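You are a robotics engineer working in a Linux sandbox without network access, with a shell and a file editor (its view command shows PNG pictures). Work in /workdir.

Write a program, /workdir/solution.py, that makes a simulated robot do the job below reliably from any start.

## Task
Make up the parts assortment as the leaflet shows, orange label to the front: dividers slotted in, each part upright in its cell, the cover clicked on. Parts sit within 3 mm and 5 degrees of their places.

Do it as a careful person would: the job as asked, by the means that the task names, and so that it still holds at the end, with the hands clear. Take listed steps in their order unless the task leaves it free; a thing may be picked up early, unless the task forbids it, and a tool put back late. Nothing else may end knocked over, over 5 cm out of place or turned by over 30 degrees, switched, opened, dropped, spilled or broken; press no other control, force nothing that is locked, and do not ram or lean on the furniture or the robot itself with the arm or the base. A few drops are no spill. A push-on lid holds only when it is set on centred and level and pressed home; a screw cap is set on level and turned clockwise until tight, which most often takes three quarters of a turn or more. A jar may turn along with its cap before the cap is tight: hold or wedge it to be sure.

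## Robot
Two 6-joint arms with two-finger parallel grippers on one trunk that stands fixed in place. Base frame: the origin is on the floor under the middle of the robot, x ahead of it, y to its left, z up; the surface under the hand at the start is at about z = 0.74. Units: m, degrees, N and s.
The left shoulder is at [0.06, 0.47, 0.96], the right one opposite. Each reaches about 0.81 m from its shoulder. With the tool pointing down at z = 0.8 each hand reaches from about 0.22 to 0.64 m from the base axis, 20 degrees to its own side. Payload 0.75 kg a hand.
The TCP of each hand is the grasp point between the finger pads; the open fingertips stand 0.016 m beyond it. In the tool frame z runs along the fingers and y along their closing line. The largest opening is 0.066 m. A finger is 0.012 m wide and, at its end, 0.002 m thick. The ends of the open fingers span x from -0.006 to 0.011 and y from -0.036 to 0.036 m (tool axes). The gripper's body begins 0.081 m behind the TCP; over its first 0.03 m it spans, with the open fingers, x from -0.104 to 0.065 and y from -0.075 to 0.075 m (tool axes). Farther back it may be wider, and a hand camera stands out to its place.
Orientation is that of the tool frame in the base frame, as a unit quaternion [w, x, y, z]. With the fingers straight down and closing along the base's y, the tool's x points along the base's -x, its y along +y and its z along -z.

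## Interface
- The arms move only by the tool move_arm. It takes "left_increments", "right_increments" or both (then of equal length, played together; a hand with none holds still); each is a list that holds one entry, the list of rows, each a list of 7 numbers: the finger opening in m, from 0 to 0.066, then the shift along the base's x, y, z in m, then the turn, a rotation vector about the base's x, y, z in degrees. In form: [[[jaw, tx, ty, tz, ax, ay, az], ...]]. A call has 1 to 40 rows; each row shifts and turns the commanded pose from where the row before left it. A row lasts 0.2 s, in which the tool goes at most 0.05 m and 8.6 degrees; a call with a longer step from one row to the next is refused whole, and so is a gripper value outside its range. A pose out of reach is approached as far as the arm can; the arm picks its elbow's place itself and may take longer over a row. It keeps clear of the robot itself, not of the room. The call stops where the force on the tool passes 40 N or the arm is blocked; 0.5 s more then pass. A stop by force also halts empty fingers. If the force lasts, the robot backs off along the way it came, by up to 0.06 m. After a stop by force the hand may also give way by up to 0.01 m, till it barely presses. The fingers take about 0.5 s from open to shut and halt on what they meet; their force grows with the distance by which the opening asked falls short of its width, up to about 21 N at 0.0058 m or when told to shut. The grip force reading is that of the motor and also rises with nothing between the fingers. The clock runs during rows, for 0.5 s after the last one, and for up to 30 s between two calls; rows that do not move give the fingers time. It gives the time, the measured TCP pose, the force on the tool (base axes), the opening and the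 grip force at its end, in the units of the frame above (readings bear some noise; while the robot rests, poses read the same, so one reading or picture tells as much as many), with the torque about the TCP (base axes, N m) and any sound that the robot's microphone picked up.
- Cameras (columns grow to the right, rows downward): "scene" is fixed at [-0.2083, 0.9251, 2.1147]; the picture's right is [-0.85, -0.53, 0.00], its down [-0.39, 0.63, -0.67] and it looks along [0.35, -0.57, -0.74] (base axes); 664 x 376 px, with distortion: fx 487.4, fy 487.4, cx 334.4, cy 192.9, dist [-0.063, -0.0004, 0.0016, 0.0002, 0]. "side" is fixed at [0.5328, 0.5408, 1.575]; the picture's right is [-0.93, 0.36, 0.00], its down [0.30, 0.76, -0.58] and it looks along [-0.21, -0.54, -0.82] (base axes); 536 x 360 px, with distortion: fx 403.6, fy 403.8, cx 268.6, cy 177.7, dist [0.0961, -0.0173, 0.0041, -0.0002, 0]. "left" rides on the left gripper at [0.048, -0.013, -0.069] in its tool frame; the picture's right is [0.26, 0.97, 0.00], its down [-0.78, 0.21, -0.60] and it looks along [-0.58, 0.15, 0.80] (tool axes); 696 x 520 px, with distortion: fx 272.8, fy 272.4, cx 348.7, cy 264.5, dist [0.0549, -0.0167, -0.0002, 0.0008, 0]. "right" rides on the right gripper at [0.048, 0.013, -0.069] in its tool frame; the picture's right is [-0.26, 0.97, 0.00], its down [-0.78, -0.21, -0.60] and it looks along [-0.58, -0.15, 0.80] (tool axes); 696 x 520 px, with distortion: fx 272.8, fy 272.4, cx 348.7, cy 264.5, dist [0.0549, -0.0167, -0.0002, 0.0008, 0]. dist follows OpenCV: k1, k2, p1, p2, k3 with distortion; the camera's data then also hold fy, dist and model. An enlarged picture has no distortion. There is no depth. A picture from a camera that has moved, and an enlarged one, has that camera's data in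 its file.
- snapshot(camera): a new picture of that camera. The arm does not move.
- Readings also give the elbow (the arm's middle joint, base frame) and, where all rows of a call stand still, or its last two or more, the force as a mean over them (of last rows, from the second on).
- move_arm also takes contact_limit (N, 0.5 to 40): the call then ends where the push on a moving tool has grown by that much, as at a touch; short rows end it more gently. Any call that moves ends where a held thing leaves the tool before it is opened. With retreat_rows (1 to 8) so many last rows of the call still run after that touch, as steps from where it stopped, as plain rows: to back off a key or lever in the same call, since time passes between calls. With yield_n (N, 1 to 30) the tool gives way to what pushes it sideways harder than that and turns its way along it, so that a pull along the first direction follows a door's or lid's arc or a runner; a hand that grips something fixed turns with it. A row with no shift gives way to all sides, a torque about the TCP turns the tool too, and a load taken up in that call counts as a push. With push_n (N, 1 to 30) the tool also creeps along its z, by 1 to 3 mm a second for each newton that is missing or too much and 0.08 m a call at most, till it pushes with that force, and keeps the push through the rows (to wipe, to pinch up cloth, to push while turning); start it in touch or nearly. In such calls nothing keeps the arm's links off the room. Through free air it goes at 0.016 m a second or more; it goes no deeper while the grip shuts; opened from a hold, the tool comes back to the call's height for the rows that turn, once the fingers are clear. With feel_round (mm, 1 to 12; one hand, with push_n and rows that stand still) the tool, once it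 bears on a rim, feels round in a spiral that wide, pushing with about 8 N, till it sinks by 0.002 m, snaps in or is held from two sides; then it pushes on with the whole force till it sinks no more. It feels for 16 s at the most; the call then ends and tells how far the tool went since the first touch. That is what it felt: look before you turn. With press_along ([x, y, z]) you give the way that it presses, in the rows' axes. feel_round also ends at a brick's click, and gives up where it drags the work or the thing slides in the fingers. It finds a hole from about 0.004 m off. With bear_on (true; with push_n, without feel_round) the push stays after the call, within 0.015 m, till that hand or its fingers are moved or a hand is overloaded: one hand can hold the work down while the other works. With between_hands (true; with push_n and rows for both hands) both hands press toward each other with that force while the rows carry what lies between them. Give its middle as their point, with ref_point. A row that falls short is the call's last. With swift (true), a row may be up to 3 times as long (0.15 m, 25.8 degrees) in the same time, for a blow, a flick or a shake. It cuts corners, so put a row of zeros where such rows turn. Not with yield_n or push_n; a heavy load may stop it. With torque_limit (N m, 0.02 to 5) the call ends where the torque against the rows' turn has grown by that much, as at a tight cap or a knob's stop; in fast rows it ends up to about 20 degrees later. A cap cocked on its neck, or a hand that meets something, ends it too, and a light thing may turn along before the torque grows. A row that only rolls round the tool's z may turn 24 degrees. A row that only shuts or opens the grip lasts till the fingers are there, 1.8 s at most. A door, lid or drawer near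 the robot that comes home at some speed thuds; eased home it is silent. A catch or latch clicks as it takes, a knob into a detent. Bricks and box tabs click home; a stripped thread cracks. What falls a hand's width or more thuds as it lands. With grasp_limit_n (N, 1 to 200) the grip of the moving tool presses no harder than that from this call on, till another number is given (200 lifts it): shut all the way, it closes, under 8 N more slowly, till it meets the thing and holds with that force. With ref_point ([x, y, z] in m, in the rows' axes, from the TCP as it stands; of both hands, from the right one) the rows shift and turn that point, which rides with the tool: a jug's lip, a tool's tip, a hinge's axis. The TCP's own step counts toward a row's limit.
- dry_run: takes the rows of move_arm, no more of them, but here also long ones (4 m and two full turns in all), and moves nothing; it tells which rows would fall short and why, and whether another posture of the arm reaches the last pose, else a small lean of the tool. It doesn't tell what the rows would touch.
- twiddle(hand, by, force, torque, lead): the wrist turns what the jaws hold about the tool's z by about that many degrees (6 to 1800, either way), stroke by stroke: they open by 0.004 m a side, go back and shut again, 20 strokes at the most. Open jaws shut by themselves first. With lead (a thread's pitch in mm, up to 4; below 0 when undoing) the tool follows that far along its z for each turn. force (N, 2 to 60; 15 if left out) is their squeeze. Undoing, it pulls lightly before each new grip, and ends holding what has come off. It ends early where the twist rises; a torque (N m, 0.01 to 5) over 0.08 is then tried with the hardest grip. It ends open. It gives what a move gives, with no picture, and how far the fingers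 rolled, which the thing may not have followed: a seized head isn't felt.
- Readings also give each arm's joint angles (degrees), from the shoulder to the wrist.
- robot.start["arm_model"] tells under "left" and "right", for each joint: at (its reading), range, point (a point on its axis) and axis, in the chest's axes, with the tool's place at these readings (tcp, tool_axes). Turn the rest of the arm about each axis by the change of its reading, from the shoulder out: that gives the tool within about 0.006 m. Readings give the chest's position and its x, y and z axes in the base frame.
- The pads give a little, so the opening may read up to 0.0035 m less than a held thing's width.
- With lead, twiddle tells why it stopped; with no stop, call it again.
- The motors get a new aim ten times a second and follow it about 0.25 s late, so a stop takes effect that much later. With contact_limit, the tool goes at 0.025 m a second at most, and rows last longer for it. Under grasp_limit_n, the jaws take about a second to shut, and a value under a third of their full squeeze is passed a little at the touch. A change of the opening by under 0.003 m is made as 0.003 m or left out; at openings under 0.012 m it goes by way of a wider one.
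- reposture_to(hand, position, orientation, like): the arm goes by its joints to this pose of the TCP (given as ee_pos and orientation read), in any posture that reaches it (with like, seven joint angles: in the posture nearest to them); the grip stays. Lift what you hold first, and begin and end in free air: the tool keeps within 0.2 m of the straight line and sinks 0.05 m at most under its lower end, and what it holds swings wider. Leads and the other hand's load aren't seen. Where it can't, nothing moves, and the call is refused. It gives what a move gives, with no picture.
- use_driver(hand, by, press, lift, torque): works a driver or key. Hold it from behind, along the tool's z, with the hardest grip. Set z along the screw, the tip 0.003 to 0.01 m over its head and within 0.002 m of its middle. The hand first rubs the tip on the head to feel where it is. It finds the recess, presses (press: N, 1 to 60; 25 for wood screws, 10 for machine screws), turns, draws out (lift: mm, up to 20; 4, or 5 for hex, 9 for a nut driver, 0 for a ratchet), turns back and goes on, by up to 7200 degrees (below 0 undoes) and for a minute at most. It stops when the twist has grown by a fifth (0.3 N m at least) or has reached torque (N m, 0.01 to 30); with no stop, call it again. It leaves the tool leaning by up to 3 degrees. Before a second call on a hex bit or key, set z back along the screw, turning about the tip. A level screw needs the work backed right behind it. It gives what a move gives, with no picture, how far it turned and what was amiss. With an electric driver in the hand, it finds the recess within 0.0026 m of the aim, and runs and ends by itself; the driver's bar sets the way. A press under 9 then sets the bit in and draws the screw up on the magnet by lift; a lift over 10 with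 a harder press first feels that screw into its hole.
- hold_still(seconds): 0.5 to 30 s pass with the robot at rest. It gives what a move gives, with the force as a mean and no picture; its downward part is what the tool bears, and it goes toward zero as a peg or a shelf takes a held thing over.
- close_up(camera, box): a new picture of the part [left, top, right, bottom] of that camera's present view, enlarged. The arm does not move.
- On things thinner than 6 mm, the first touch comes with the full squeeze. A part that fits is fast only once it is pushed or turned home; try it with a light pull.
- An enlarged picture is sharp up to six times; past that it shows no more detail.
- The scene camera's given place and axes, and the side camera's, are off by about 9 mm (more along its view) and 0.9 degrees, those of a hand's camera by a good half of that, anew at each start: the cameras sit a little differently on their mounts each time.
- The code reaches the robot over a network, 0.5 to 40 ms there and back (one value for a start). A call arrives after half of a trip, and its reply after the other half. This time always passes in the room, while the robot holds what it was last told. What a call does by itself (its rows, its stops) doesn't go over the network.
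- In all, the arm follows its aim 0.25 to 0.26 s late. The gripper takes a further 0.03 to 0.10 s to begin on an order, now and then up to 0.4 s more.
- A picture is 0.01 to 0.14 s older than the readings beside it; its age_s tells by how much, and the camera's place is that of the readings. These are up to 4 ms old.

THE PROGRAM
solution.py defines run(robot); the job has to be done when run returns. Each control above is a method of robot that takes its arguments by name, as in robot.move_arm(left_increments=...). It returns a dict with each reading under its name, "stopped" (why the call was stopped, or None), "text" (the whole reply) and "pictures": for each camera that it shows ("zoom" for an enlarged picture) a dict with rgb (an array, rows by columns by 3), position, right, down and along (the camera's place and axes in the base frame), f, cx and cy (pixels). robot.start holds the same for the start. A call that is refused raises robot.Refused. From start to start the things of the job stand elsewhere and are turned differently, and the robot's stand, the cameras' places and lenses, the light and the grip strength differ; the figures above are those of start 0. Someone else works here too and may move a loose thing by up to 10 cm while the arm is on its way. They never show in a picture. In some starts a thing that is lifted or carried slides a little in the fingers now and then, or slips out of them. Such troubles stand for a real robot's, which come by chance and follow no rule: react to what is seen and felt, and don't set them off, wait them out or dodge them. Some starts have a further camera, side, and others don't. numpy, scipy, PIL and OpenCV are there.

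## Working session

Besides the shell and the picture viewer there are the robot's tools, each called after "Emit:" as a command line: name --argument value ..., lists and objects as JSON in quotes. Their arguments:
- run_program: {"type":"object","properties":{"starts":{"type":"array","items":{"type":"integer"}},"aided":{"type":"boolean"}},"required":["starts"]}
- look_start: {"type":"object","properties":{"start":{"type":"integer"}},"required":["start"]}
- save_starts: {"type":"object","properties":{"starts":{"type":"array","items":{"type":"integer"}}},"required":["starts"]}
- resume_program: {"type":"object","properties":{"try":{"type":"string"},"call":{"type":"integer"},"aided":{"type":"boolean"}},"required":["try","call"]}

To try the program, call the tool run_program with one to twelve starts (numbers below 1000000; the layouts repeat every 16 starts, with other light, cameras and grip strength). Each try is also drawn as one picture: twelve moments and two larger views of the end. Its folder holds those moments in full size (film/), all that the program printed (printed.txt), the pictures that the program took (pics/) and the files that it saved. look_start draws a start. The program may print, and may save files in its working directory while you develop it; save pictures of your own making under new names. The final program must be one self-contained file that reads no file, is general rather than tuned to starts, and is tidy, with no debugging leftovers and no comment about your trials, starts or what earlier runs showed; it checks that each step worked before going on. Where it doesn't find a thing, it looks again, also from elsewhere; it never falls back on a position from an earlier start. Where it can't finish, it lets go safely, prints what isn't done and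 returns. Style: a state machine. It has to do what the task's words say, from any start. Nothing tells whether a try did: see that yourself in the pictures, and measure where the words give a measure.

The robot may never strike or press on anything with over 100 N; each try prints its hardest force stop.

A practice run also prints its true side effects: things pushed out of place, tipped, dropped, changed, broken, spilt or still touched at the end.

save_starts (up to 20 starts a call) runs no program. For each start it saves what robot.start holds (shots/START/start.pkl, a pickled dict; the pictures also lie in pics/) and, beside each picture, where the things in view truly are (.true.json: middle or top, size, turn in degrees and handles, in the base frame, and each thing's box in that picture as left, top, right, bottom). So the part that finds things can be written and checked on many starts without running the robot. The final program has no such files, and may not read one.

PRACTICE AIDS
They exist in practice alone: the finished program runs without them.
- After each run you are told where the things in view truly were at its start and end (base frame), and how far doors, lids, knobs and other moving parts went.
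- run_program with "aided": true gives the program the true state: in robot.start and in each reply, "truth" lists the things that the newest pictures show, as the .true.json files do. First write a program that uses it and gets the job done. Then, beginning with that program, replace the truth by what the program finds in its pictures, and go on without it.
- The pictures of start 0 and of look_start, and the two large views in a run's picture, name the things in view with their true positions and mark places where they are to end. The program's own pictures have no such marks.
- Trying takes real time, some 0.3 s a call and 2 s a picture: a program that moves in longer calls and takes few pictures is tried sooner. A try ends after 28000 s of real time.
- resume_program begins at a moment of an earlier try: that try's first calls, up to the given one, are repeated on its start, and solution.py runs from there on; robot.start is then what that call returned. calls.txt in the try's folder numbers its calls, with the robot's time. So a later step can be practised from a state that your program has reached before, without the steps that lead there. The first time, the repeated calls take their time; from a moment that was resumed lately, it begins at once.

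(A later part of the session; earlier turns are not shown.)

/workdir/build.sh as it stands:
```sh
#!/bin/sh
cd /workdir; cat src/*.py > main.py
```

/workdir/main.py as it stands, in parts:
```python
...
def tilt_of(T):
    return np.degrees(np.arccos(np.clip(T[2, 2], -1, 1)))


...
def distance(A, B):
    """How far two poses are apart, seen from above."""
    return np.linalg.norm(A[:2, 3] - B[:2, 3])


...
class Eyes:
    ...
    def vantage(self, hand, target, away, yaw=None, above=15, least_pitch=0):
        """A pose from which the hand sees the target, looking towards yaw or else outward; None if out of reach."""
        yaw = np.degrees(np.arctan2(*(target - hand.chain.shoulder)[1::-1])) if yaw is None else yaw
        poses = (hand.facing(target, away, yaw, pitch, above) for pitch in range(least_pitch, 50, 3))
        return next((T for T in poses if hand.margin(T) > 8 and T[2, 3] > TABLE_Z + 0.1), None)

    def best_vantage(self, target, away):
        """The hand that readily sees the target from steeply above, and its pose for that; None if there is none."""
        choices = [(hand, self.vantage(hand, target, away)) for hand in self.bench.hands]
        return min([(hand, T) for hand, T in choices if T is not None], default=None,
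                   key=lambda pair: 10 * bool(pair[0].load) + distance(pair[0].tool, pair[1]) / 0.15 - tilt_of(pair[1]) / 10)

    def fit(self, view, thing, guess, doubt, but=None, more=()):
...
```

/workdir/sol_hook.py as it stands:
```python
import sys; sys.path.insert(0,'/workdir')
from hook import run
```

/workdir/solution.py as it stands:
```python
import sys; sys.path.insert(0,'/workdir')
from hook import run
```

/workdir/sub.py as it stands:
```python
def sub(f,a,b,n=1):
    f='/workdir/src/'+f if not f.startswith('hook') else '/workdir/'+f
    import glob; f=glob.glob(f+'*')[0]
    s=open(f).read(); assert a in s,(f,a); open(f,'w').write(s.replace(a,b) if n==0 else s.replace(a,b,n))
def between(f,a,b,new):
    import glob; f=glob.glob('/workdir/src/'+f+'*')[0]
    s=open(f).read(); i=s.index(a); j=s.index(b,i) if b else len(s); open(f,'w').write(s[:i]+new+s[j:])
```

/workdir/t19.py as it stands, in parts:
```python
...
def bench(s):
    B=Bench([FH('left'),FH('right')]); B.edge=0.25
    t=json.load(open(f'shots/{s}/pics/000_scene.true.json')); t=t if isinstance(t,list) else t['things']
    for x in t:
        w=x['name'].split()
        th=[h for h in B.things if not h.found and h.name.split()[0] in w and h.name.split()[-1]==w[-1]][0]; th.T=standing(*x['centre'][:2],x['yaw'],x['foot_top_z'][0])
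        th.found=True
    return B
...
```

Emit:
run_program --starts '[18,19,24,25,26,27,30,31]' --aided true

```text
start 18: the program ran to its end; ended at 661 s after 421 calls; force stops 0; side effects: none; picture: runs/033_start18/film.png
truly, at the start (base frame, m): grey assortment case middle [0.361, -0.029, 0.752], turned 115.0 degrees; long white divider middle [0.269, -0.294, 0.754], turned -95.0 degrees; long white divider middle [0.302, -0.297, 0.754], turned -95.0 degrees; short orange divider middle [0.334, -0.299, 0.754], turned -95.0 degrees; short orange divider middle [0.367, -0.302, 0.754], turned -95.0 degrees; silver capacitor middle [0.48, 0.301, 0.763], turned 156.0 degrees; red wire spool middle [0.572, -0.033, 0.758], turned 74.0 degrees; yellow transformer middle [0.267, 0.154, 0.759], turned -143.0 degrees; green pilot lamp middle [0.625, 0.244, 0.761], turned -10.0 degrees; copper choke middle [0.457, 0.147, 0.758], turned -130.0 degrees; pink capacitor middle [0.503, 0.229, 0.761], turned 27.0 degrees; gold heat sink middle [0.359, 0.156, 0.757], turned -141.0 degrees; cream rheostat middle [0.256, 0.297, 0.763], turned -168.0 degrees; fluted black knob middle [0.642, 0.345, 0.757], turned 173.0 degrees; clear cover middle [0.489, -0.306, 0.775], turned -85.0 degrees; divider stand middle [0.318, -0.298, 0.745], turned -95.0 degrees
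truly, at the end (base frame, m): grey assortment case middle [0.343, 0.0, 0.752], turned -90.0 degrees; long white divider middle [0.369, 0.0, 0.754], turned -90.0 degrees; long white divider middle [0.317, 0.0, 0.754], turned -90.0 degrees; short orange divider middle [0.343, -0.027, 0.754], turned 180.0 degrees; short orange divider middle [0.343, 0.028, 0.754], turned -180.0 degrees; silver capacitor middle [0.394, 0.055, 0.767], turned 90.0 degrees; red wire spool middle [0.393, 0.0, 0.762], turned 18.0 degrees; yellow transformer middle [0.395, -0.054, 0.763], turned -90.0 degrees; green pilot lamp middle [0.343, 0.055, 0.765], turned -31.0 degrees; copper choke middle [0.344, 0.0, 0.762], turned -128.0 degrees; pink capacitor middle [0.343, -0.055, 0.765], turned 90.0 degrees; gold heat sink middle [0.291, 0.055, 0.761], turned -90.0 degrees; cream rheostat middle [0.256, 0.297, 0.763], turned -168.0 degrees; fluted black knob middle [0.642, 0.345, 0.757], turned 173.0 degrees; clear cover middle [0.521, -0.385, 0.775], turned -84.0 degrees; divider stand middle [0.319, -0.298, 0.745], turned -95.0 degrees
Stopped because the gold heat sink can't be seen in its cell.
Not done: gold heat sink, cream rheostat, black knob, cover

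start 19: the program ran to its end; ended at 789 s after 528 calls; force stops 0; side effects: none; picture: runs/033_start19/film.png
truly, at the start (base frame, m): grey assortment case middle [0.421, -0.034, 0.752], turned -95.0 degrees; long white divider middle [0.29, -0.276, 0.754], turned -76.0 degrees; long white divider middle [0.322, -0.268, 0.754], turned -76.0 degrees; short orange divider middle [0.354, -0.26, 0.754], turned -76.0 degrees; short orange divider middle [0.386, -0.252, 0.754], turned -76.0 degrees; silver capacitor middle [0.381, 0.392, 0.763], turned 3.0 degrees; red wire spool middle [0.578, -0.032, 0.758], turned -172.0 degrees; yellow transformer middle [0.488, 0.132, 0.759], turned 91.0 degrees; green pilot lamp middle [0.328, 0.25, 0.761], turned 145.0 degrees; copper choke middle [0.513, 0.205, 0.758], turned 143.0 degrees; pink capacitor middle [0.596, 0.298, 0.761], turned 21.0 degrees; gold heat sink middle [0.243, 0.169, 0.757], turned -65.0 degrees; cream rheostat middle [0.349, 0.131, 0.763], turned -31.0 degrees; fluted black knob middle [0.588, 0.101, 0.757], turned -110.0 degrees; clear cover middle [0.531, -0.252, 0.775], turned -96.0 degrees; divider stand middle [0.338, -0.264, 0.745], turned -76.0 degrees
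truly, at the end (base frame, m): grey assortment case middle [0.344, -0.004, 0.752], turned -91.0 degrees; long white divider middle [0.37, -0.005, 0.754], turned -91.0 degrees; long white divider middle [0.319, -0.004, 0.754], turned -91.0 degrees; short orange divider middle [0.344, -0.031, 0.754], turned 179.0 degrees; short orange divider middle [0.345, 0.024, 0.754], turned 179.0 degrees; silver capacitor middle [0.397, 0.051, 0.767], turned -90.0 degrees; red wire spool middle [0.397, -0.005, 0.762], turned 128.0 degrees; yellow transformer middle [0.394, -0.06, 0.763], turned 89.0 degrees; green pilot lamp middle [0.345, 0.052, 0.765], turned 156.0 degrees; copper choke middle [0.344, -0.004, 0.762], turned 128.0 degrees; pink capacitor middle [0.344, -0.058, 0.765], turned 89.0 degrees; gold heat sink middle [0.293, 0.052, 0.761], turned 89.0 degrees; cream rheostat middle [0.293, -0.002, 0.767], turned -109.0 degrees; fluted black knob middle [0.291, -0.059, 0.761], turned -81.0 degrees; clear cover middle [0.344, -0.004, 0.788], turned -91.0 degrees; divider stand middle [0.338, -0.264, 0.745], turned -76.0 degrees
The assortment is made up.

start 24: the program ran to its end; ended at 771 s after 519 calls; force stops 0; side effects: none; picture: runs/033_start24/film.png
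truly, at the start (base frame, m): grey assortment case middle [0.408, 0.044, 0.752], turned -164.0 degrees; long white divider middle [0.311, -0.247, 0.754], turned -60.0 degrees; long white divider middle [0.339, -0.23, 0.754], turned -60.0 degrees; short orange divider middle [0.368, -0.214, 0.754], turned -60.0 degrees; short orange divider middle [0.397, -0.197, 0.754], turned -60.0 degrees; silver capacitor middle [0.522, 0.373, 0.763], turned -165.0 degrees; red wire spool middle [0.562, 0.084, 0.758], turned -51.0 degrees; yellow transformer middle [0.46, 0.393, 0.759], turned 101.0 degrees; green pilot lamp middle [0.328, 0.466, 0.761], turned 52.0 degrees; copper choke middle [0.601, 0.156, 0.758], turned 102.0 degrees; pink capacitor middle [0.567, 0.239, 0.761], turned 104.0 degrees; gold heat sink middle [0.398, 0.299, 0.757], turned -146.0 degrees; cream rheostat middle [0.605, 0.345, 0.763], turned 144.0 degrees; fluted black knob middle [0.571, -0.012, 0.757], turned 88.0 degrees; clear cover middle [0.542, -0.229, 0.775], turned -84.0 degrees; divider stand middle [0.354, -0.222, 0.745], turned -60.0 degrees
truly, at the end (base frame, m): grey assortment case middle [0.348, -0.001, 0.752], turned -92.0 degrees; long white divider middle [0.374, -0.002, 0.754], turned -92.0 degrees; long white divider middle [0.323, 0.0, 0.754], turned -92.0 degrees; short orange divider middle [0.348, -0.028, 0.754], turned 178.0 degrees; short orange divider middle [0.349, 0.027, 0.754], turned 178.0 degrees; silver capacitor middle [0.401, 0.052, 0.767], turned 88.0 degrees; red wire spool middle [0.4, -0.004, 0.762], turned -53.0 degrees; yellow transformer middle [0.398, -0.057, 0.763], turned 88.0 degrees; green pilot lamp middle [0.35, 0.054, 0.765], turned 51.0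 degrees; copper choke middle [0.349, -0.001, 0.762], turned 101.0 degrees; pink capacitor middle [0.347, -0.056, 0.765], turned 89.0 degrees; gold heat sink middle [0.298, 0.055, 0.761], turned -91.0 degrees; cream rheostat middle [0.297, 0.0, 0.767], turned 114.0 degrees; fluted black knob middle [0.295, -0.054, 0.761], turned -165.0 degrees; clear cover middle [0.348, -0.001, 0.788], turned -92.0 degrees; divider stand middle [0.355, -0.221, 0.745], turned -61.0 degrees
The assortment is made up.

start 25: the program ran to its end; ended at 756 s after 509 calls; force stops 0; side effects: none; picture: runs/033_start25/film.png
truly, at the start (base frame, m): grey assortment case middle [0.536, -0.085, 0.752], turned 104.0 degrees; long white divider middle [0.323, -0.349, 0.754], turned -63.0 degrees; long white divider middle [0.353, -0.334, 0.754], turned -63.0 degrees; short orange divider middle [0.382, -0.319, 0.754], turned -63.0 degrees; short orange divider middle [0.412, -0.304, 0.754], turned -63.0 degrees; silver capacitor middle [0.398, 0.136, 0.763], turned -128.0 degrees; red wire spool middle [0.331, 0.163, 0.758], turned -117.0 degrees; yellow transformer middle [0.541, 0.393, 0.759], turned 138.0 degrees; green pilot lamp middle [0.59, 0.236, 0.761], turned -65.0 degrees; copper choke middle [0.594, 0.168, 0.758], turned 55.0 degrees; pink capacitor middle [0.54, 0.07, 0.761], turned 9.0 degrees; gold heat sink middle [0.305, 0.093, 0.757], turned 100.0 degrees; cream rheostat middle [0.468, 0.347, 0.763], turned -23.0 degrees; fluted black knob middle [0.423, 0.226, 0.757], turned 36.0 degrees; clear cover middle [0.562, -0.33, 0.775], turned -89.0 degrees; divider stand middle [0.368, -0.326, 0.745], turned -63.0 degrees
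truly, at the end (base frame, m): grey assortment case middle [0.348, 0.003, 0.752], turned -89.0 degrees; long white divider middle [0.373, 0.003, 0.754], turned -89.0 degrees; long white divider middle [0.322, 0.002, 0.754], turned 91.0 degrees; short orange divider middle [0.348, -0.025, 0.754], turned -179.0 degrees; short orange divider middle [0.348, 0.031, 0.754], turned -179.0 degrees; silver capacitor middle [0.399, 0.059, 0.767], turned -89.0 degrees; red wire spool middle [0.399, 0.005, 0.762], turned -85.0 degrees; yellow transformer middle [0.399, -0.052, 0.763], turned 91.0 degrees; green pilot lamp middle [0.347, 0.059, 0.765], turned -82.0 degrees; copper choke middle [0.347, 0.002, 0.762], turned 58.0 degrees; pink capacitor middle [0.348, -0.051, 0.765], turned -89.0 degrees; gold heat sink middle [0.294, 0.057, 0.761], turned 91.0 degrees; cream rheostat middle [0.296, 0.001, 0.767], turned -47.0 degrees; fluted black knob middle [0.296, -0.052, 0.761], turned 22.0 degrees; clear cover middle [0.348, 0.003, 0.788], turned -89.0 degrees; divider stand middle [0.363, -0.328, 0.745], turned -63.0 degrees
The assortment is made up.

start 26: the program ran to its end; ended at 915 s after 610 calls; force stops 0; side effects: none; picture: runs/033_start26/film.png
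truly, at the start (base frame, m): grey assortment case middle [0.45, -0.103, 0.752], turned -86.0 degrees; long white divider middle [0.32, -0.349, 0.754], turned -73.0 degrees; long white divider middle [0.352, -0.339, 0.754], turned -73.0 degrees; short orange divider middle [0.383, -0.329, 0.754], turned -73.0 degrees; short orange divider middle [0.415, -0.32, 0.754], turned -73.0 degrees; silver capacitor middle [0.486, 0.128, 0.763], turned -64.0 degrees; red wire spool middle [0.311, 0.24, 0.758], turned 133.0 degrees; yellow transformer middle [0.567, 0.036, 0.759], turned -22.0 degrees; green pilot lamp middle [0.444, 0.037, 0.761], turned -52.0 degrees; copper choke middle [0.392, 0.374, 0.758], turned 10.0 degrees; pink capacitor middle [0.418, 0.157, 0.761], turned -98.0 degrees; gold heat sink middle [0.316, 0.02, 0.757], turned -146.0 degrees; cream rheostat middle [0.491, 0.237, 0.763], turned 61.0 degrees; fluted black knob middle [0.621, 0.246, 0.757], turned 24.0 degrees; clear cover middle [0.538, -0.313, 0.775], turned -89.0 degrees; divider stand middle [0.368, -0.334, 0.745], turned -73.0 degrees
truly, at the end (base frame, m): grey assortment case middle [0.343, -0.002, 0.752], turned -90.0 degrees; long white divider middle [0.369, -0.002, 0.754], turned -90.0 degrees; long white divider middle [0.318, -0.002, 0.754], turned -90.0 degrees; short orange divider middle [0.343, -0.029, 0.754], turned -179.0 degrees; short orange divider middle [0.343, 0.026, 0.754], turned -179.0 degrees; silver capacitor middle [0.393, 0.054, 0.767], turned -89.0 degrees; red wire spool middle [0.393, -0.002, 0.762], turned 89.0 degrees; yellow transformer middle [0.393, -0.057, 0.763], turned -89.0 degrees; green pilot lamp middle [0.342, 0.053, 0.765], turned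 -49.0 degrees; copper choke middle [0.343, -0.002, 0.762], turned -16.0 degrees; pink capacitor middle [0.344, -0.057, 0.765], turned -89.0 degrees; gold heat sink middle [0.29, 0.052, 0.761], turned -90.0 degrees; cream rheostat middle [0.292, -0.002, 0.767], turned -42.0 degrees; fluted black knob middle [0.292, -0.058, 0.761], turned 33.0 degrees; clear cover middle [0.343, -0.002, 0.788], turned -90.0 degrees; divider stand middle [0.363, -0.335, 0.745], turned -73.0 degrees
The assortment is made up.

start 27: the program ran to its end; ended at 842 s after 568 calls; force stops 0; side effects: none; picture: runs/033_start27/film.png
truly, at the start (base frame, m): grey assortment case middle [0.475, 0.03, 0.752], turned -90.0 degrees; long white divider middle [0.333, -0.237, 0.754], turned -61.0 degrees; long white divider middle [0.362, -0.221, 0.754], turned -61.0 degrees; short orange divider middle [0.391, -0.206, 0.754], turned -61.0 degrees; short orange divider middle [0.42, -0.19, 0.754], turned -61.0 degrees; silver capacitor middle [0.341, 0.21, 0.763], turned -71.0 degrees; red wire spool middle [0.44, 0.316, 0.758], turned -60.0 degrees; yellow transformer middle [0.384, 0.488, 0.759], turned -16.0 degrees; green pilot lamp middle [0.614, 0.305, 0.761], turned -47.0 degrees; copper choke middle [0.479, 0.197, 0.758], turned -99.0 degrees; pink capacitor middle [0.326, 0.004, 0.761], turned 74.0 degrees; gold heat sink middle [0.455, 0.4, 0.757], turned 19.0 degrees; cream rheostat middle [0.616, 0.141, 0.763], turned 43.0 degrees; fluted black knob middle [0.612, -0.013, 0.757], turned 83.0 degrees; clear cover middle [0.588, -0.25, 0.775], turned -75.0 degrees; divider stand middle [0.376, -0.214, 0.745], turned -61.0 degrees
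truly, at the end (base frame, m): grey assortment case middle [0.347, 0.006, 0.752], turned -89.0 degrees; long white divider middle [0.372, 0.007, 0.754], turned -89.0 degrees; long white divider middle [0.321, 0.006, 0.754], turned -89.0 degrees; short orange divider middle [0.348, -0.021, 0.754], turned -179.0 degrees; short orange divider middle [0.347, 0.034, 0.754], turned -179.0 degrees; silver capacitor middle [0.396, 0.063, 0.767], turned -89.0 degrees; red wire spool middle [0.397, 0.008, 0.762], turned -61.0 degrees; yellow transformer middle [0.398, -0.047, 0.763], turned -89.0 degrees; green pilot lamp middle [0.345, 0.062, 0.765], turned -62.0 degrees; copper choke middle [0.347, 0.006, 0.762], turned -99.0 degrees; pink capacitor middle [0.348, -0.048, 0.765], turned 91.0 degrees; gold heat sink middle [0.294, 0.06, 0.761], turned 91.0 degrees; cream rheostat middle [0.296, 0.005, 0.767], turned -121.0 degrees; fluted black knob middle [0.298, -0.05, 0.761], turned 45.0 degrees; clear cover middle [0.347, 0.006, 0.788], turned -89.0 degrees; divider stand middle [0.377, -0.214, 0.745], turned -62.0 degrees
The assortment is made up.

start 30: the program ran to its end; ended at 893 s after 611 calls; force stops 0; side effects: none; picture: runs/033_start30/film.png
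truly, at the start (base frame, m): grey assortment case middle [0.471, 0.081, 0.752], turned 180.0 degrees; long white divider middle [0.324, -0.195, 0.754], turned -95.0 degrees; long white divider middle [0.356, -0.198, 0.754], turned -95.0 degrees; short orange divider middle [0.389, -0.201, 0.754], turned -95.0 degrees; short orange divider middle [0.422, -0.204, 0.754], turned -95.0 degrees; silver capacitor middle [0.64, 0.194, 0.763], turned -82.0 degrees; red wire spool middle [0.298, 0.261, 0.758], turned 14.0 degrees; yellow transformer middle [0.524, -0.069, 0.759], turned 20.0 degrees; green pilot lamp middle [0.62, -0.072, 0.761], turned 111.0 degrees; copper choke middle [0.392, -0.078, 0.758], turned 140.0 degrees; pink capacitor middle [0.52, 0.413, 0.761], turned -106.0 degrees; gold heat sink middle [0.404, 0.3, 0.757], turned -28.0 degrees; cream rheostat middle [0.674, 0.317, 0.763], turned 168.0 degrees; fluted black knob middle [0.536, 0.225, 0.757], turned 25.0 degrees; clear cover middle [0.575, -0.218, 0.775], turned -88.0 degrees; divider stand middle [0.373, -0.199, 0.745], turned -95.0 degrees
truly, at the end (base frame, m): grey assortment case middle [0.346, 0.005, 0.752], turned -89.0 degrees; long white divider middle [0.371, 0.005, 0.754], turned -89.0 degrees; long white divider middle [0.32, 0.004, 0.754], turned -89.0 degrees; short orange divider middle [0.346, -0.022, 0.754], turned -179.0 degrees; short orange divider middle [0.346, 0.032, 0.754], turned -179.0 degrees; silver capacitor middle [0.396, 0.06, 0.767], turned -89.0 degrees; red wire spool middle [0.397, 0.006, 0.762], turned -29.0 degrees; yellow transformer middle [0.397, -0.051, 0.763], turned 90.0 degrees; green pilot lamp middle [0.345, 0.059, 0.765], turned 127.0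 degrees; copper choke middle [0.345, 0.006, 0.762], turned 172.0 degrees; pink capacitor middle [0.345, -0.05, 0.765], turned -89.0 degrees; gold heat sink middle [0.292, 0.059, 0.761], turned -89.0 degrees; cream rheostat middle [0.294, 0.005, 0.767], turned -161.0 degrees; fluted black knob middle [0.296, -0.051, 0.761], turned 4.0 degrees; clear cover middle [0.346, 0.005, 0.788], turned -89.0 degrees; divider stand middle [0.368, -0.199, 0.745], turned -96.0 degrees
The assortment is made up.

start 31: the program ran to its end; ended at 1073 s after 714 calls; force stops 0; side effects: none; picture: runs/033_start31/film.png
truly, at the start (base frame, m): grey assortment case middle [0.448, -0.135, 0.752], turned -170.0 degrees; long white divider middle [0.332, -0.419, 0.754], turned -76.0 degrees; long white divider middle [0.364, -0.411, 0.754], turned -76.0 degrees; short orange divider middle [0.396, -0.403, 0.754], turned -76.0 degrees; short orange divider middle [0.428, -0.395, 0.754], turned -76.0 degrees; silver capacitor middle [0.513, 0.249, 0.763], turned -102.0 degrees; red wire spool middle [0.625, 0.268, 0.758], turned 103.0 degrees; yellow transformer middle [0.632, 0.034, 0.759], turned 82.0 degrees; green pilot lamp middle [0.699, 0.172, 0.761], turned -13.0 degrees; copper choke middle [0.634, -0.133, 0.758], turned 102.0 degrees; pink capacitor middle [0.586, 0.095, 0.761], turned -21.0 degrees; gold heat sink middle [0.389, 0.124, 0.757], turned 83.0 degrees; cream rheostat middle [0.528, 0.008, 0.763], turned -113.0 degrees; fluted black knob middle [0.309, 0.034, 0.757], turned 18.0 degrees; clear cover middle [0.581, -0.384, 0.775], turned -81.0 degrees; divider stand middle [0.38, -0.407, 0.745], turned -76.0 degrees
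truly, at the end (base frame, m): grey assortment case middle [0.34, -0.016, 0.752], turned -90.0 degrees; long white divider middle [0.366, -0.015, 0.754], turned -90.0 degrees; long white divider middle [0.315, -0.016, 0.754], turned 90.0 degrees; short orange divider middle [0.34, -0.043, 0.754], turned 0.0 degrees; short orange divider middle [0.34, 0.012, 0.754], turned 0.0 degrees; silver capacitor middle [0.39, 0.039, 0.767], turned -90.0 degrees; red wire spool middle [0.39, -0.015, 0.762], turned 80.0 degrees; yellow transformer middle [0.391, -0.072, 0.763], turned -87.0 degrees; green pilot lamp middle [0.34, 0.04, 0.765], turned 1.0 degrees; copper choke middle [0.341, -0.015, 0.762], turned 36.0 degrees; pink capacitor middle [0.341, -0.071, 0.765], turned -88.0 degrees; gold heat sink middle [0.288, 0.041, 0.761], turned 90.0 degrees; cream rheostat middle [0.289, -0.017, 0.767], turned 164.0 degrees; fluted black knob middle [0.289, -0.07, 0.761], turned 32.0 degrees; clear cover middle [0.34, -0.016, 0.788], turned 91.0 degrees; divider stand middle [0.375, -0.408, 0.745], turned -76.0 degrees
The assortment is made up.
```

```bash
cd /workdir; for d in runs/033_*; do echo "$d adj $(grep -c ^ADJUST $d/log.txt) search $(grep -c '^ search' $d/log.txt) lost $(grep -c '^ lost' $d/log.txt) wd $(grep -c '^ withdraw' $d/log.txt) trimF $(grep -c 'trim [0-9]* False' $d/log.txt) $(grep -E '^VERDICT' $d/log.txt | sed -E 's/case.*short:[0-9.]+//' | cut -c1-150)"; done; grep -h '!!' runs/033_*/log.txt | grep -v snap | cut -c1-150; grep -h ' trim ' runs/033_*/log.txt | awk '{n=gsub(/\[/,""); print n}' | sort -n | uniq -c | tr '\n' ';'; tail -7 runs/033_start18/log.txt | cut -c1-170
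```

```text
runs/033_start18 adj 1 search 1 lost 0 wd 0 trimF 0 VERDICT FAIL 16  silver:0.0 red:1.0 yellow:1.4 green:0.0 copper:1.0 pink:0.0 gold:1.0 BAD cream:299.2/0/-4/t0 BAD fluted:531.5/0/-4/t0 BAD clear:424.2
runs/033_start19 adj 0 search 3 lost 0 wd 0 trimF 0 VERDICT PASS 16  silver:1.4 red:2.0 yellow:0.1 green:1.0 copper:0.0 pink:1.4 gold:1.0 cream:1.1 fluted:1.4 clear:0.0
runs/033_start24 adj 2 search 1 lost 0 wd 0 trimF 0 VERDICT PASS 16  silver:0.2 red:1.6 yellow:1.2 green:0.1 copper:1.0 pink:0.9 gold:1.2 cream:0.8 fluted:0.2 clear:0.0
runs/033_start25 adj 1 search 2 lost 0 wd 0 trimF 0 VERDICT PASS 16  silver:1.0 red:1.1 yellow:1.3 green:1.0 copper:1.4 pink:1.4 gold:2.1 cream:1.5 fluted:2.2 clear:0.0
runs/033_start26 adj 4 search 1 lost 0 wd 0 trimF 0 VERDICT PASS 16  silver:1.4 red:1.0 yellow:1.0 green:1.0 copper:0.0 pink:1.0 gold:2.2 cream:0.0 fluted:1.0 clear:0.0
runs/033_start27 adj 1 search 1 lost 0 wd 0 trimF 0 VERDICT PASS 16  silver:1.5 red:1.5 yellow:1.5 green:1.4 copper:0.0 pink:1.0 gold:1.1 cream:0.1 fluted:1.0 clear:0.0
runs/033_start30 adj 1 search 2 lost 0 wd 0 trimF 0 VERDICT PASS 16  silver:0.9 red:0.1 yellow:2.1 green:1.0 copper:1.4 pink:2.0 gold:2.1 cream:1.3 fluted:0.1 clear:0.0
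runs/033_start31 adj 6 search 4 lost 3 wd 0 trimF 0 VERDICT PASS 16  silver:1.0 red:1.4 yellow:1.0 green:1.0 copper:1.4 pink:1.0 gold:2.2 cream:1.0 fluted:1.0 clear:0.0
   !! 245 stopped in row 5 (left hand): the held thing left the tool; the commanded pose is now the measured one []  [-2.4  1.5 -0.2]
   !! 410 stopped in row 5 (right hand): the held thing left the tool; the commanded pose is now the measured one []  [3.8 2.8 1. ]
   !! 667 stopped in row 12 (right hand): the held thing left the tool; the commanded pose is now the measured one []  [1.3 0.5 0.8]
      5 1;     12 2;     16 3;     20 4;      6 5;     10 6;      6 7;      6 8;      1 9;      3 11;      1 12; release 415 t601
   jaw 416 44.0 -> 44.0 moved [ 1.12  0.8  -0.2 ]
  CHECK gold heat sink False [0. 0. 0. 0. 0. 0.]
 give_up 417 t603
END 418 calls 200 fits 606s real 59s cpu the gold heat sink can't be seen in its cell
VERDICT FAIL 16 case [0.343, 0.0, 0.752] -90.0 long:0.5 long:0.5 short:0.5 short:0.5 silver:0.0 red:1.0 yellow:1.4 green:0.0 copper:1.0 pink:0.0 gold:1.0 BAD cream:299.2/
ERR [('long', 0.5, -0.0), ('long', -0.5, 0.0), ('short', -0.0, 0.5), ('short', -0.0, 0.5), ('silver', -0.0, -0.0), ('red', -1.0, -0.0), ('yellow', 1.0, 1.0), ('green', 0.
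```

```bash
cd /workdir; grep -h ^ERR runs/028_*/log.txt runs/033_*/log.txt | python3 -c "
import sys,numpy as np,collections
d=collections.defaultdict(list)
for l in sys.stdin:
    for k,x,y in eval(l[4:]):
        if abs(x)+abs(y)<10: d[k].append((x,y))
for k,v in d.items(): print(k,np.mean(v,0).round(1),np.std(v,0).round(1),end='; ')"; echo; grep -h -B5 -A9 'held thing left the tool; the commanded pose is now the measured one \[' runs/033_start31/log.txt | grep -v -E 'jaw|relax|!!' | sed 's/stopped in row.*measured one//; s/  */ /g' | cut -c1-150
```

```text
long [ 0.2 -0. ] [0.5 0.5]; short [0.3 0.3] [0.4 0.4]; silver [0.2 0.3] [1.  0.7]; red [0.  0.1] [1.  0.8]; yellow [-0.3 -0.2] [0.9 1. ]; green [-0.1  0.2] [0.5 0.9]; copper [0.  0.1] [0.7 0.6]; pink [0.1 0.1] [0.9 0.6]; gold [-1.2 -0.1] [0.6 0.7]; cream [-0.1 -0.1] [0.7 0.8]; fluted [-0.3  0.2] [0.7 0.7]; clear [0. 0.] [0. 0.]; 
PICK 239 t369 yellow transformer left pitch 1 cost 4.1 (443.3 342.3 3.0 y149.6 t0.6) -> (440.0 360.0 0.0 y-135.0 t0.0)
 fit 241 measure yellow transformer e0.82 c0.63 v1.00 n259 OK (443.6 343.5 1.2 y150.0 t0.6) d [0.27 1.22 1.2 0.21 0.53 0.33]
 fit 243 measure yellow transformer e0.87 c0.52 v1.00 n288 OK (444.2 343.6 1.8 y150.0 t0.5) d [ 0.63 0.09 1.84 0.26 0.47 -0.01]
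 settle 243 True [0.8 0.0 0.0|-0.1]
 line 245 miss [ 0.16 -0.14 -0.93 -0.01 -0.24 0.06] F [-2.4, 1.5, -0.2] w 0.0
 settle 245 False [0.0 0.0 35.0|0.0]
 lost 245 t375
 search 248 t377
 fit 251 <genexpr> yellow transformer e0.87 c0.84 v1.00 n194 OK (440.7 346.1 -1.1 y150.4 t0.3) d [ 2.71 1.06 -1.13 0.16 0.21 0.42]
PICK 251 t383 yellow transformer left pitch 0 cost 4.1 (440.7 346.1 -1.1 y150.4 t0.3) -> (440.0 380.0 0.0 y-135.0 t0.0)
 fit 253 measure yellow transformer e0.83 c0.59 v1.00 n269 OK (441.4 345.8 1.2 y150.5 t0.6) d [ 0.68 -0.29 1.24 0.14 0.56 0.04]
--
PICK 400 t563 copper choke right pitch 28 cost 3.5 (629.2 -137.1 -3.8 y3.6 t1.0) -> (334.6 -19.8 4.5 y-60.2 t0.2)
 fit 402 measure copper choke e0.89 c0.79 v1.00 n456 OK (627.8 -139.0 0.5 y3.6 t0.2) d [-1.4 -1.85 0.48 -0.02 0.16 0. ]
 fit 404 measure copper choke e0.83 c0.75 v1.00 n467 OK (628.1 -138.8 0.8 y3.6 t0.2) d [ 0.35 0.23 0.76 0.1 -0.15 -0. ]
 settle 408 False [-2.2 0.3 -0.6|-0.3] [3.8 1.8 6.5|-0.1] [-1.3 -1.9 -0.5|0.3] [3.3 1.8 4.7|-0.3] [1.2 1.6 2.3|0.1]
 line 410 miss [-0.52 0.27 0.36 0.07 0.16 0.07] F [3.8, 2.8, 1.0] w 0.0
 settle 410 False [0.0 0.0 35.0|0.0]
 lost 410 t573
 search 413 t576
 fit 416 <genexpr> copper choke e0.91 c0.78 v1.00 n331 OK (626.3 -139.3 -0.6 y-0.7 t0.3) d [ 2.28 1.65 -0.6 0.14 -0.3 -0.71]
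PICK 416 t579 copper choke right pitch 28 cost 3.3 (626.3 -139.3 -0.6 y-0.7 t0.3) -> (334.6 -19.8 4.5 y-60.2 t0.2)
 fit 418 measure copper choke e0.91 c0.74 v0.96 n479 OK (624.5 -140.4 -0.3 y-0.7 t0.1) d [-1.76 -1.03 -0.25 0.08 0.01 -0. ]
--
 settle 665 True [0.0 0.0 35.0|0.0] [0.8 -0.4 4.3|-0.1] [-1.3 -0.7 1.0|-0.1]
 fit 666 load cover e0.79 c0.77 v0.40 n193 OK (570.8 -391.5 34.5 y98.8 t0.4) d [-1.25 -0.16 0.88 0. -0.17 0.09]
 fit 666 load cover e0.79 c0.77 v0.38 n191 OK (571.0 -391.4 34.6 y98.8 t0.5) d [-1.11 -0.06 0.98 0.07 -0.28 0.1 ]
 carry 666 t916
 line 667 miss [-206.78 246.3 4.34 -0.63 -0.62 121.7 ] F [1.3, 0.5, 0.8] w 0.0
 lost 667 t918
 search 670 t919
 fit 673 <genexpr> cover e0.87 c0.96 v0.87 n282 OK (550.9 -285.7 -2.4 y138.8 t0.4) d [ 1.89 2.32 -2.39 0.22 -0.33 3.81]
PICK 673 t923 cover right pitch 0 cost 0.2 (550.9 -285.7 -2.4 y138.8 t0.4) -> (335.4 -18.9 15.4 y-90.0 t0.4)
 fit 675 measure cover e0.64 c0.82 v0.50 n258 OK (549.4 -288.2 -0.1 y138.9 t0.5) d [-1.44 -2.54 -0.12 -0.28 -0.44 0.11]
 fit 677 measure cover e0.80 c0.79 v0.39 n272 OK (549.4 -287.6 0.3 y139.2 t0.1) d [-0.03 0.64 0.33 -0.08 -0.06 0.23]
```

```bash
cd /workdir; cat > e6.py <<'E'
from sub import *
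between('70',"    def best_vantage(self","    def fit(self, view, thing",'''    def best_vantage(self, target, away):
        """The hand that readily sees the target from steeply above, and its pose for that; None if there is none."""
        def trouble(choice):
            hand, T, back = choice
            return 10 * bool(hand.load) + distance(hand.tool, T) / 0.15 - tilt_of(T) / 10 + back / 0.02

        choices = [(hand, self.vantage(hand, target, away + back), back) for hand in self.bench.hands for back in (0, 0.01, 0.025, 0.05)]
        choices = [choice for choice in choices if choice[1] is not None]
        return min(choices, key=trouble)[:2] if choices else None

''')
E
python3 e6.py; sh build.sh; cp main.py solution.py; cat src/35_search.py
```

```text
def likeness(seen, wanted):
    """How well tones match, from 0 to 1. Hue counts most, as shadow and glare change brightness and saturation."""
    miss, vivid = seen - wanted, np.linalg.norm(wanted[..., 1:], axis=-1)
    paler = np.sum(miss[..., 1:] * unit(wanted[..., 1:]), axis=-1) ** 2
    hue = np.sum(miss[..., 1:] ** 2, axis=-1) - paler
    return np.exp(-0.5 * (miss[..., 0] ** 2 / 0.4 ** 2 + paler / (0.15 + 0.4 * vivid) ** 2 + hue / (0.15 + 0.05 * vivid) ** 2))


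def blueness(tones):
    """How much tones look like the table's, in light or in shadow."""
    return np.clip(-tones[..., 1] / 0.15 - 0.3, 0, 1) * np.clip(2 - np.abs(tones[..., 2]) / 0.15, 0, 1)


def haziness(tones, _):
    """How much tones look like the table's, seen through the cover."""
    return np.clip(2 - np.abs(tones[..., 1] + 0.175) / 0.055, 0, 1)


def colour_match(view, shape, T, others=(), judge=likeness):
    """The share of the shape's visible surface that has the expected colour, and the share that is visible."""
    corners = np.clip(view.pixels(apply(T, shape.points)), -view.size / 2, 1.5 * view.size)
    pixels = np.stack(np.meshgrid(*np.linspace(corners.min(axis=0), corners.max(axis=0), 40).T), axis=-1)
    rays = view.rays(pixels.reshape(-1, 2))
    whole = np.isfinite(shape.cast(apply(inverse(T), view.eye), rays @ T[:3, :3])[0])
    _, colour, owner = trace([(shape, T), *others], view.eye, rays)
    seen = (owner == 0) & view.shows(pixels).ravel()
    if not seen.any():
        return 0.0, 0.0
    match = judge(view.sample(pixels, view.tints).reshape(-1, 3)[seen], opponent(colour[seen]))
    glaring = view.sample(pixels, view.rgb).reshape(-1, 3)[seen].min(axis=1) > 235
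    match[glaring & (colour[seen].min(axis=1) > 150)] = 0.9
    return match.mean(), seen.sum() / max(whole.sum(), 1)


def suggestions(view, shape, attitudes, area, most=3):
    """Where in the area (x0, x1, y0, y1) the shape's colours are seen with the table round them.

    The attitudes are the poses to try. Returns pairs of a score and a pose, the best first.
    """
    step = 0.003 if shape.radius < 0.06 else 0.005
    xy = np.stack(np.meshgrid(np.arange(*area[:2], step), np.arange(*area[2:], step), indexing="ij"), axis=-1)

    @functools.cache
    def plan(height):
        """The picture's tones as seen from above on a plane at this height, and where they are known."""
        pixels = view.pixels(np.dstack([xy, np.full(xy.shape[:2], height)]))
        return view.sample(pixels, view.tints), view.shows(pixels) & (view.sample(pixels, view.hidden) == 0)

    @functools.cache
    def matches(height, colour=None):
        """A map of how well the picture matches a colour, or else the table."""
        tones, shown = plan(height)
        return np.where(shown, likeness(tones, opponent(colour)) if colour else blueness(tones), 0.25).astype(np.float32)

    def mean_over(mask, image):
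        return cv2.filter2D(image, -1, np.float32(mask / mask.sum()), borderType=cv2.BORDER_CONSTANT)

    found = []
    for attitude in attitudes:
        points, colours = shape.from_above(attitude[:3, :3], step, margin=0.014)
        on = np.isfinite(points[..., 2])
        height, gap = round(attitude[2, 3] + np.median(points[on, 2]), 3), ndimage.distance_transform_edt(~on) * step
        patches = [(on & (colours == colour).all(axis=2), tuple(colour)) for colour in np.unique(colours[on], axis=0)]
        logs = [np.log(0.05 + mean_over(mask, matches(height, colour))) for mask, colour in patches]
        ring, usual = (gap > 0.004) & (gap < 0.013), opponent(colours[on]).mean(axis=0) - opponent(TABLE_BLUE)
        contrast = (mean_over(on, plan(height)[0]) - mean_over(ring, plan(height)[0])) @ usual / (usual @ usual)
        score = np.exp(np.average(logs, axis=0, weights=[mask.sum() for mask, _ in patches]))
        score *= (0.3 + 0.7 * mean_over(ring, matches(height))) * np.clip(0.45 + 1.5 * contrast, 0, 1)
        peaks = np.argwhere((score == ndimage.maximum_filter(score, 9)) & (score > 0.25))
        middle = apply(attitude, shape.middle)[:2]
        found += [(score[i, j], shifted(attitude, np.r_[xy[i, j] - middle, 0])) for i, j in peaks]
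    best = []
    for score, T in sorted(found, key=lambda pair: -pair[0]):
        if len(best) < most and all(np.linalg.norm(apply(T, shape.middle) - apply(B, shape.middle)) > 0.03 for _, B in best):
            best.append((score, T))
    return best
```

Emit:
run_program --starts '[34,36]'

```text
start 34: the program ran to its end; ended at 803 s after 566 calls; force stops 0; side effects: none; picture: runs/034_start34/film.png
truly, at the start (base frame, m): grey assortment case middle [0.361, -0.029, 0.752], turned 115.0 degrees; long white divider middle [0.269, -0.294, 0.754], turned -95.0 degrees; long white divider middle [0.302, -0.297, 0.754], turned -95.0 degrees; short orange divider middle [0.335, -0.299, 0.754], turned -95.0 degrees; short orange divider middle [0.367, -0.302, 0.754], turned -95.0 degrees; silver capacitor middle [0.48, 0.301, 0.763], turned 156.0 degrees; red wire spool middle [0.572, -0.032, 0.758], turned 74.0 degrees; yellow transformer middle [0.267, 0.154, 0.759], turned -143.0 degrees; green pilot lamp middle [0.625, 0.244, 0.761], turned -10.0 degrees; copper choke middle [0.457, 0.147, 0.758], turned -130.0 degrees; pink capacitor middle [0.503, 0.229, 0.761], turned 27.0 degrees; gold heat sink middle [0.359, 0.156, 0.757], turned -141.0 degrees; cream rheostat middle [0.256, 0.297, 0.763], turned -168.0 degrees; fluted black knob middle [0.642, 0.346, 0.757], turned 173.0 degrees; clear cover middle [0.489, -0.305, 0.775], turned -85.0 degrees; divider stand middle [0.318, -0.298, 0.745], turned -95.0 degrees
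truly, at the end (base frame, m): grey assortment case middle [0.336, 0.0, 0.752], turned -90.0 degrees; long white divider middle [0.361, -0.001, 0.754], turned -90.0 degrees; long white divider middle [0.31, -0.001, 0.754], turned -90.0 degrees; short orange divider middle [0.335, -0.028, 0.754], turned 180.0 degrees; short orange divider middle [0.336, 0.027, 0.754], turned 180.0 degrees; silver capacitor middle [0.386, 0.055, 0.767], turned 88.0 degrees; red wire spool middle [0.386, 0.0, 0.762], turned 76.0 degrees; yellow transformer middle [0.386, -0.056, 0.763], turned -90.0 degrees; green pilot lamp middle [0.335, 0.055, 0.765], turned -28.0 degrees; copper choke middle [0.336, 0.0, 0.762], turned -144.0 degrees; pink capacitor middle [0.335, -0.056, 0.765], turned 88.0 degrees; gold heat sink middle [0.284, 0.055, 0.761], turned -90.0 degrees; cream rheostat middle [0.285, 0.001, 0.767], turned -136.0 degrees; fluted black knob middle [0.283, -0.055, 0.761], turned -170.0 degrees; clear cover middle [0.336, 0.0, 0.788], turned -90.0 degrees; divider stand middle [0.318, -0.298, 0.745], turned -95.0 degrees
The assortment is made up.

start 36: the program ran to its end; ended at 958 s after 654 calls; force stops 0; side effects: none; picture: runs/034_start36/film.png
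truly, at the start (base frame, m): grey assortment case middle [0.561, -0.028, 0.752], turned -95.0 degrees; long white divider middle [0.329, -0.282, 0.754], turned -105.0 degrees; long white divider middle [0.36, -0.291, 0.754], turned -105.0 degrees; short orange divider middle [0.392, -0.3, 0.754], turned -105.0 degrees; short orange divider middle [0.424, -0.309, 0.754], turned -105.0 degrees; silver capacitor middle [0.341, 0.046, 0.763], turned 165.0 degrees; red wire spool middle [0.423, -0.055, 0.758], turned -176.0 degrees; yellow transformer middle [0.455, 0.188, 0.759], turned 171.0 degrees; green pilot lamp middle [0.376, 0.381, 0.761], turned 96.0 degrees; copper choke middle [0.304, -0.145, 0.758], turned 133.0 degrees; pink capacitor middle [0.517, 0.128, 0.761], turned -72.0 degrees; gold heat sink middle [0.378, 0.272, 0.757], turned -98.0 degrees; cream rheostat middle [0.492, 0.297, 0.763], turned 97.0 degrees; fluted black knob middle [0.374, 0.135, 0.757], turned -171.0 degrees; clear cover middle [0.546, -0.336, 0.775], turned -90.0 degrees; divider stand middle [0.376, -0.295, 0.745], turned -105.0 degrees
truly, at the end (base frame, m): grey assortment case middle [0.346, 0.001, 0.752], turned -92.0 degrees; long white divider middle [0.372, 0.0, 0.754], turned -92.0 degrees; long white divider middle [0.321, 0.002, 0.754], turned -92.0 degrees; short orange divider middle [0.346, -0.027, 0.754], turned 178.0 degrees; short orange divider middle [0.347, 0.028, 0.754], turned 178.0 degrees; silver capacitor middle [0.398, 0.055, 0.767], turned 88.0 degrees; red wire spool middle [0.397, -0.001, 0.762], turned -86.0 degrees; yellow transformer middle [0.396, -0.055, 0.763], turned 88.0 degrees; green pilot lamp middle [0.349, 0.056, 0.765], turned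 78.0 degrees; copper choke middle [0.346, 0.001, 0.762], turned 101.0 degrees; pink capacitor middle [0.344, -0.054, 0.765], turned -93.0 degrees; gold heat sink middle [0.297, 0.057, 0.761], turned -92.0 degrees; cream rheostat middle [0.296, 0.003, 0.767], turned -28.0 degrees; fluted black knob middle [0.292, -0.052, 0.761], turned -162.0 degrees; clear cover middle [0.346, 0.001, 0.788], turned -92.0 degrees; divider stand middle [0.383, -0.297, 0.745], turned -105.0 degrees
The assortment is made up.
```

```bash
cd /workdir; cp main.py main_v1.py; cp sol_hook.py solution.py; sed -n '/^def trace/,/^$/p' src/*.py; sed -n '/^def standing/,/^def spread/p' src/10_geometry.py | grep -A3 '^def' | grep -v '^--' | head -60; sed -n '/^class Shape/,/def cast/p' src/10_geometry.py | grep -E 'def |self\.[a-z_, .]+ = '
```

```text
def trace(bodies, eye, rays):
    """Depth, expected colour and body number (-1: the table) along rays from the eye."""
    depth = np.where(rays[:, 2] < -1e-3, (TABLE_Z - eye[2]) / np.minimum(rays[:, 2], -1e-3), 9.0)
    colour, owner = np.tile(np.float64(TABLE_BLUE), (len(rays), 1)), np.full(len(rays), -1)
    for number, (shape, T) in enumerate(bodies):
        reach, face = shape.cast(apply(inverse(T), eye), rays @ T[:3, :3])
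        hit = reach < np.where(owner < 0, np.inf, depth)
        light = 0.5 + 0.5 * np.clip(shape.normals[face[hit]] @ T[2, :3], 0, 1)
        depth[hit], owner[hit] = reach[hit], number
        colour[hit] = shape.colours[shape.solid[face[hit]]] * light[:, None]
    return depth, colour, owner

def standing(x, y, yaw=0.0, z=TABLE_Z):
    return pose((x, y, z), turn(2, yaw))


def shifted(T, offset):
    return pose(offset) @ T


def lifted(T, height):
    return shifted(T, height * UP)


def moved(T, twist):
    """T shifted by twist[:3] and turned about its own origin by twist[3:] (radians), in outer axes."""
    return pose(T[:3, 3] + twist[:3], rotation_matrix(np.degrees(twist[3:])) @ T[:3, :3])

def twist_between(A, B):
    return np.r_[B[:3, 3] - A[:3, 3], np.radians(rotation_vector(B[:3, :3] @ A[:3, :3].T))]


def blend(A, B, share):
    return moved(A, share * twist_between(A, B))


def spread(shift=0.0, tilt=0.0, slide=0.0, spin=0.0):
    def __init__(self, solids, shiny=False, clear=0):
        points, planes, edges, faces, self.first, self.solid = [], [], [], [], [], []
        self.points = np.array(points) / 1000
        self.normals, self.offsets = np.array(planes)[:, :3], np.array(planes)[:, 3] / 1000
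        self.edges, self.faces, self.solid = np.array(edges), np.array(faces), np.array(self.solid)
        self.crease = np.sum(self.normals[self.faces[:, 0]] * self.normals[self.faces[:, 1]], axis=1) < 0.8
        self.colours = np.array([colour for _, colour in solids], float)
        self.shiny = shiny
        self.low, self.high = self.points.min(axis=0), self.points.max(axis=0)
        self.middle = (self.low + self.high) / 2
        self.radius = np.linalg.norm(self.points - self.middle, axis=1).max()
    def cast(self, origin, rays):
```

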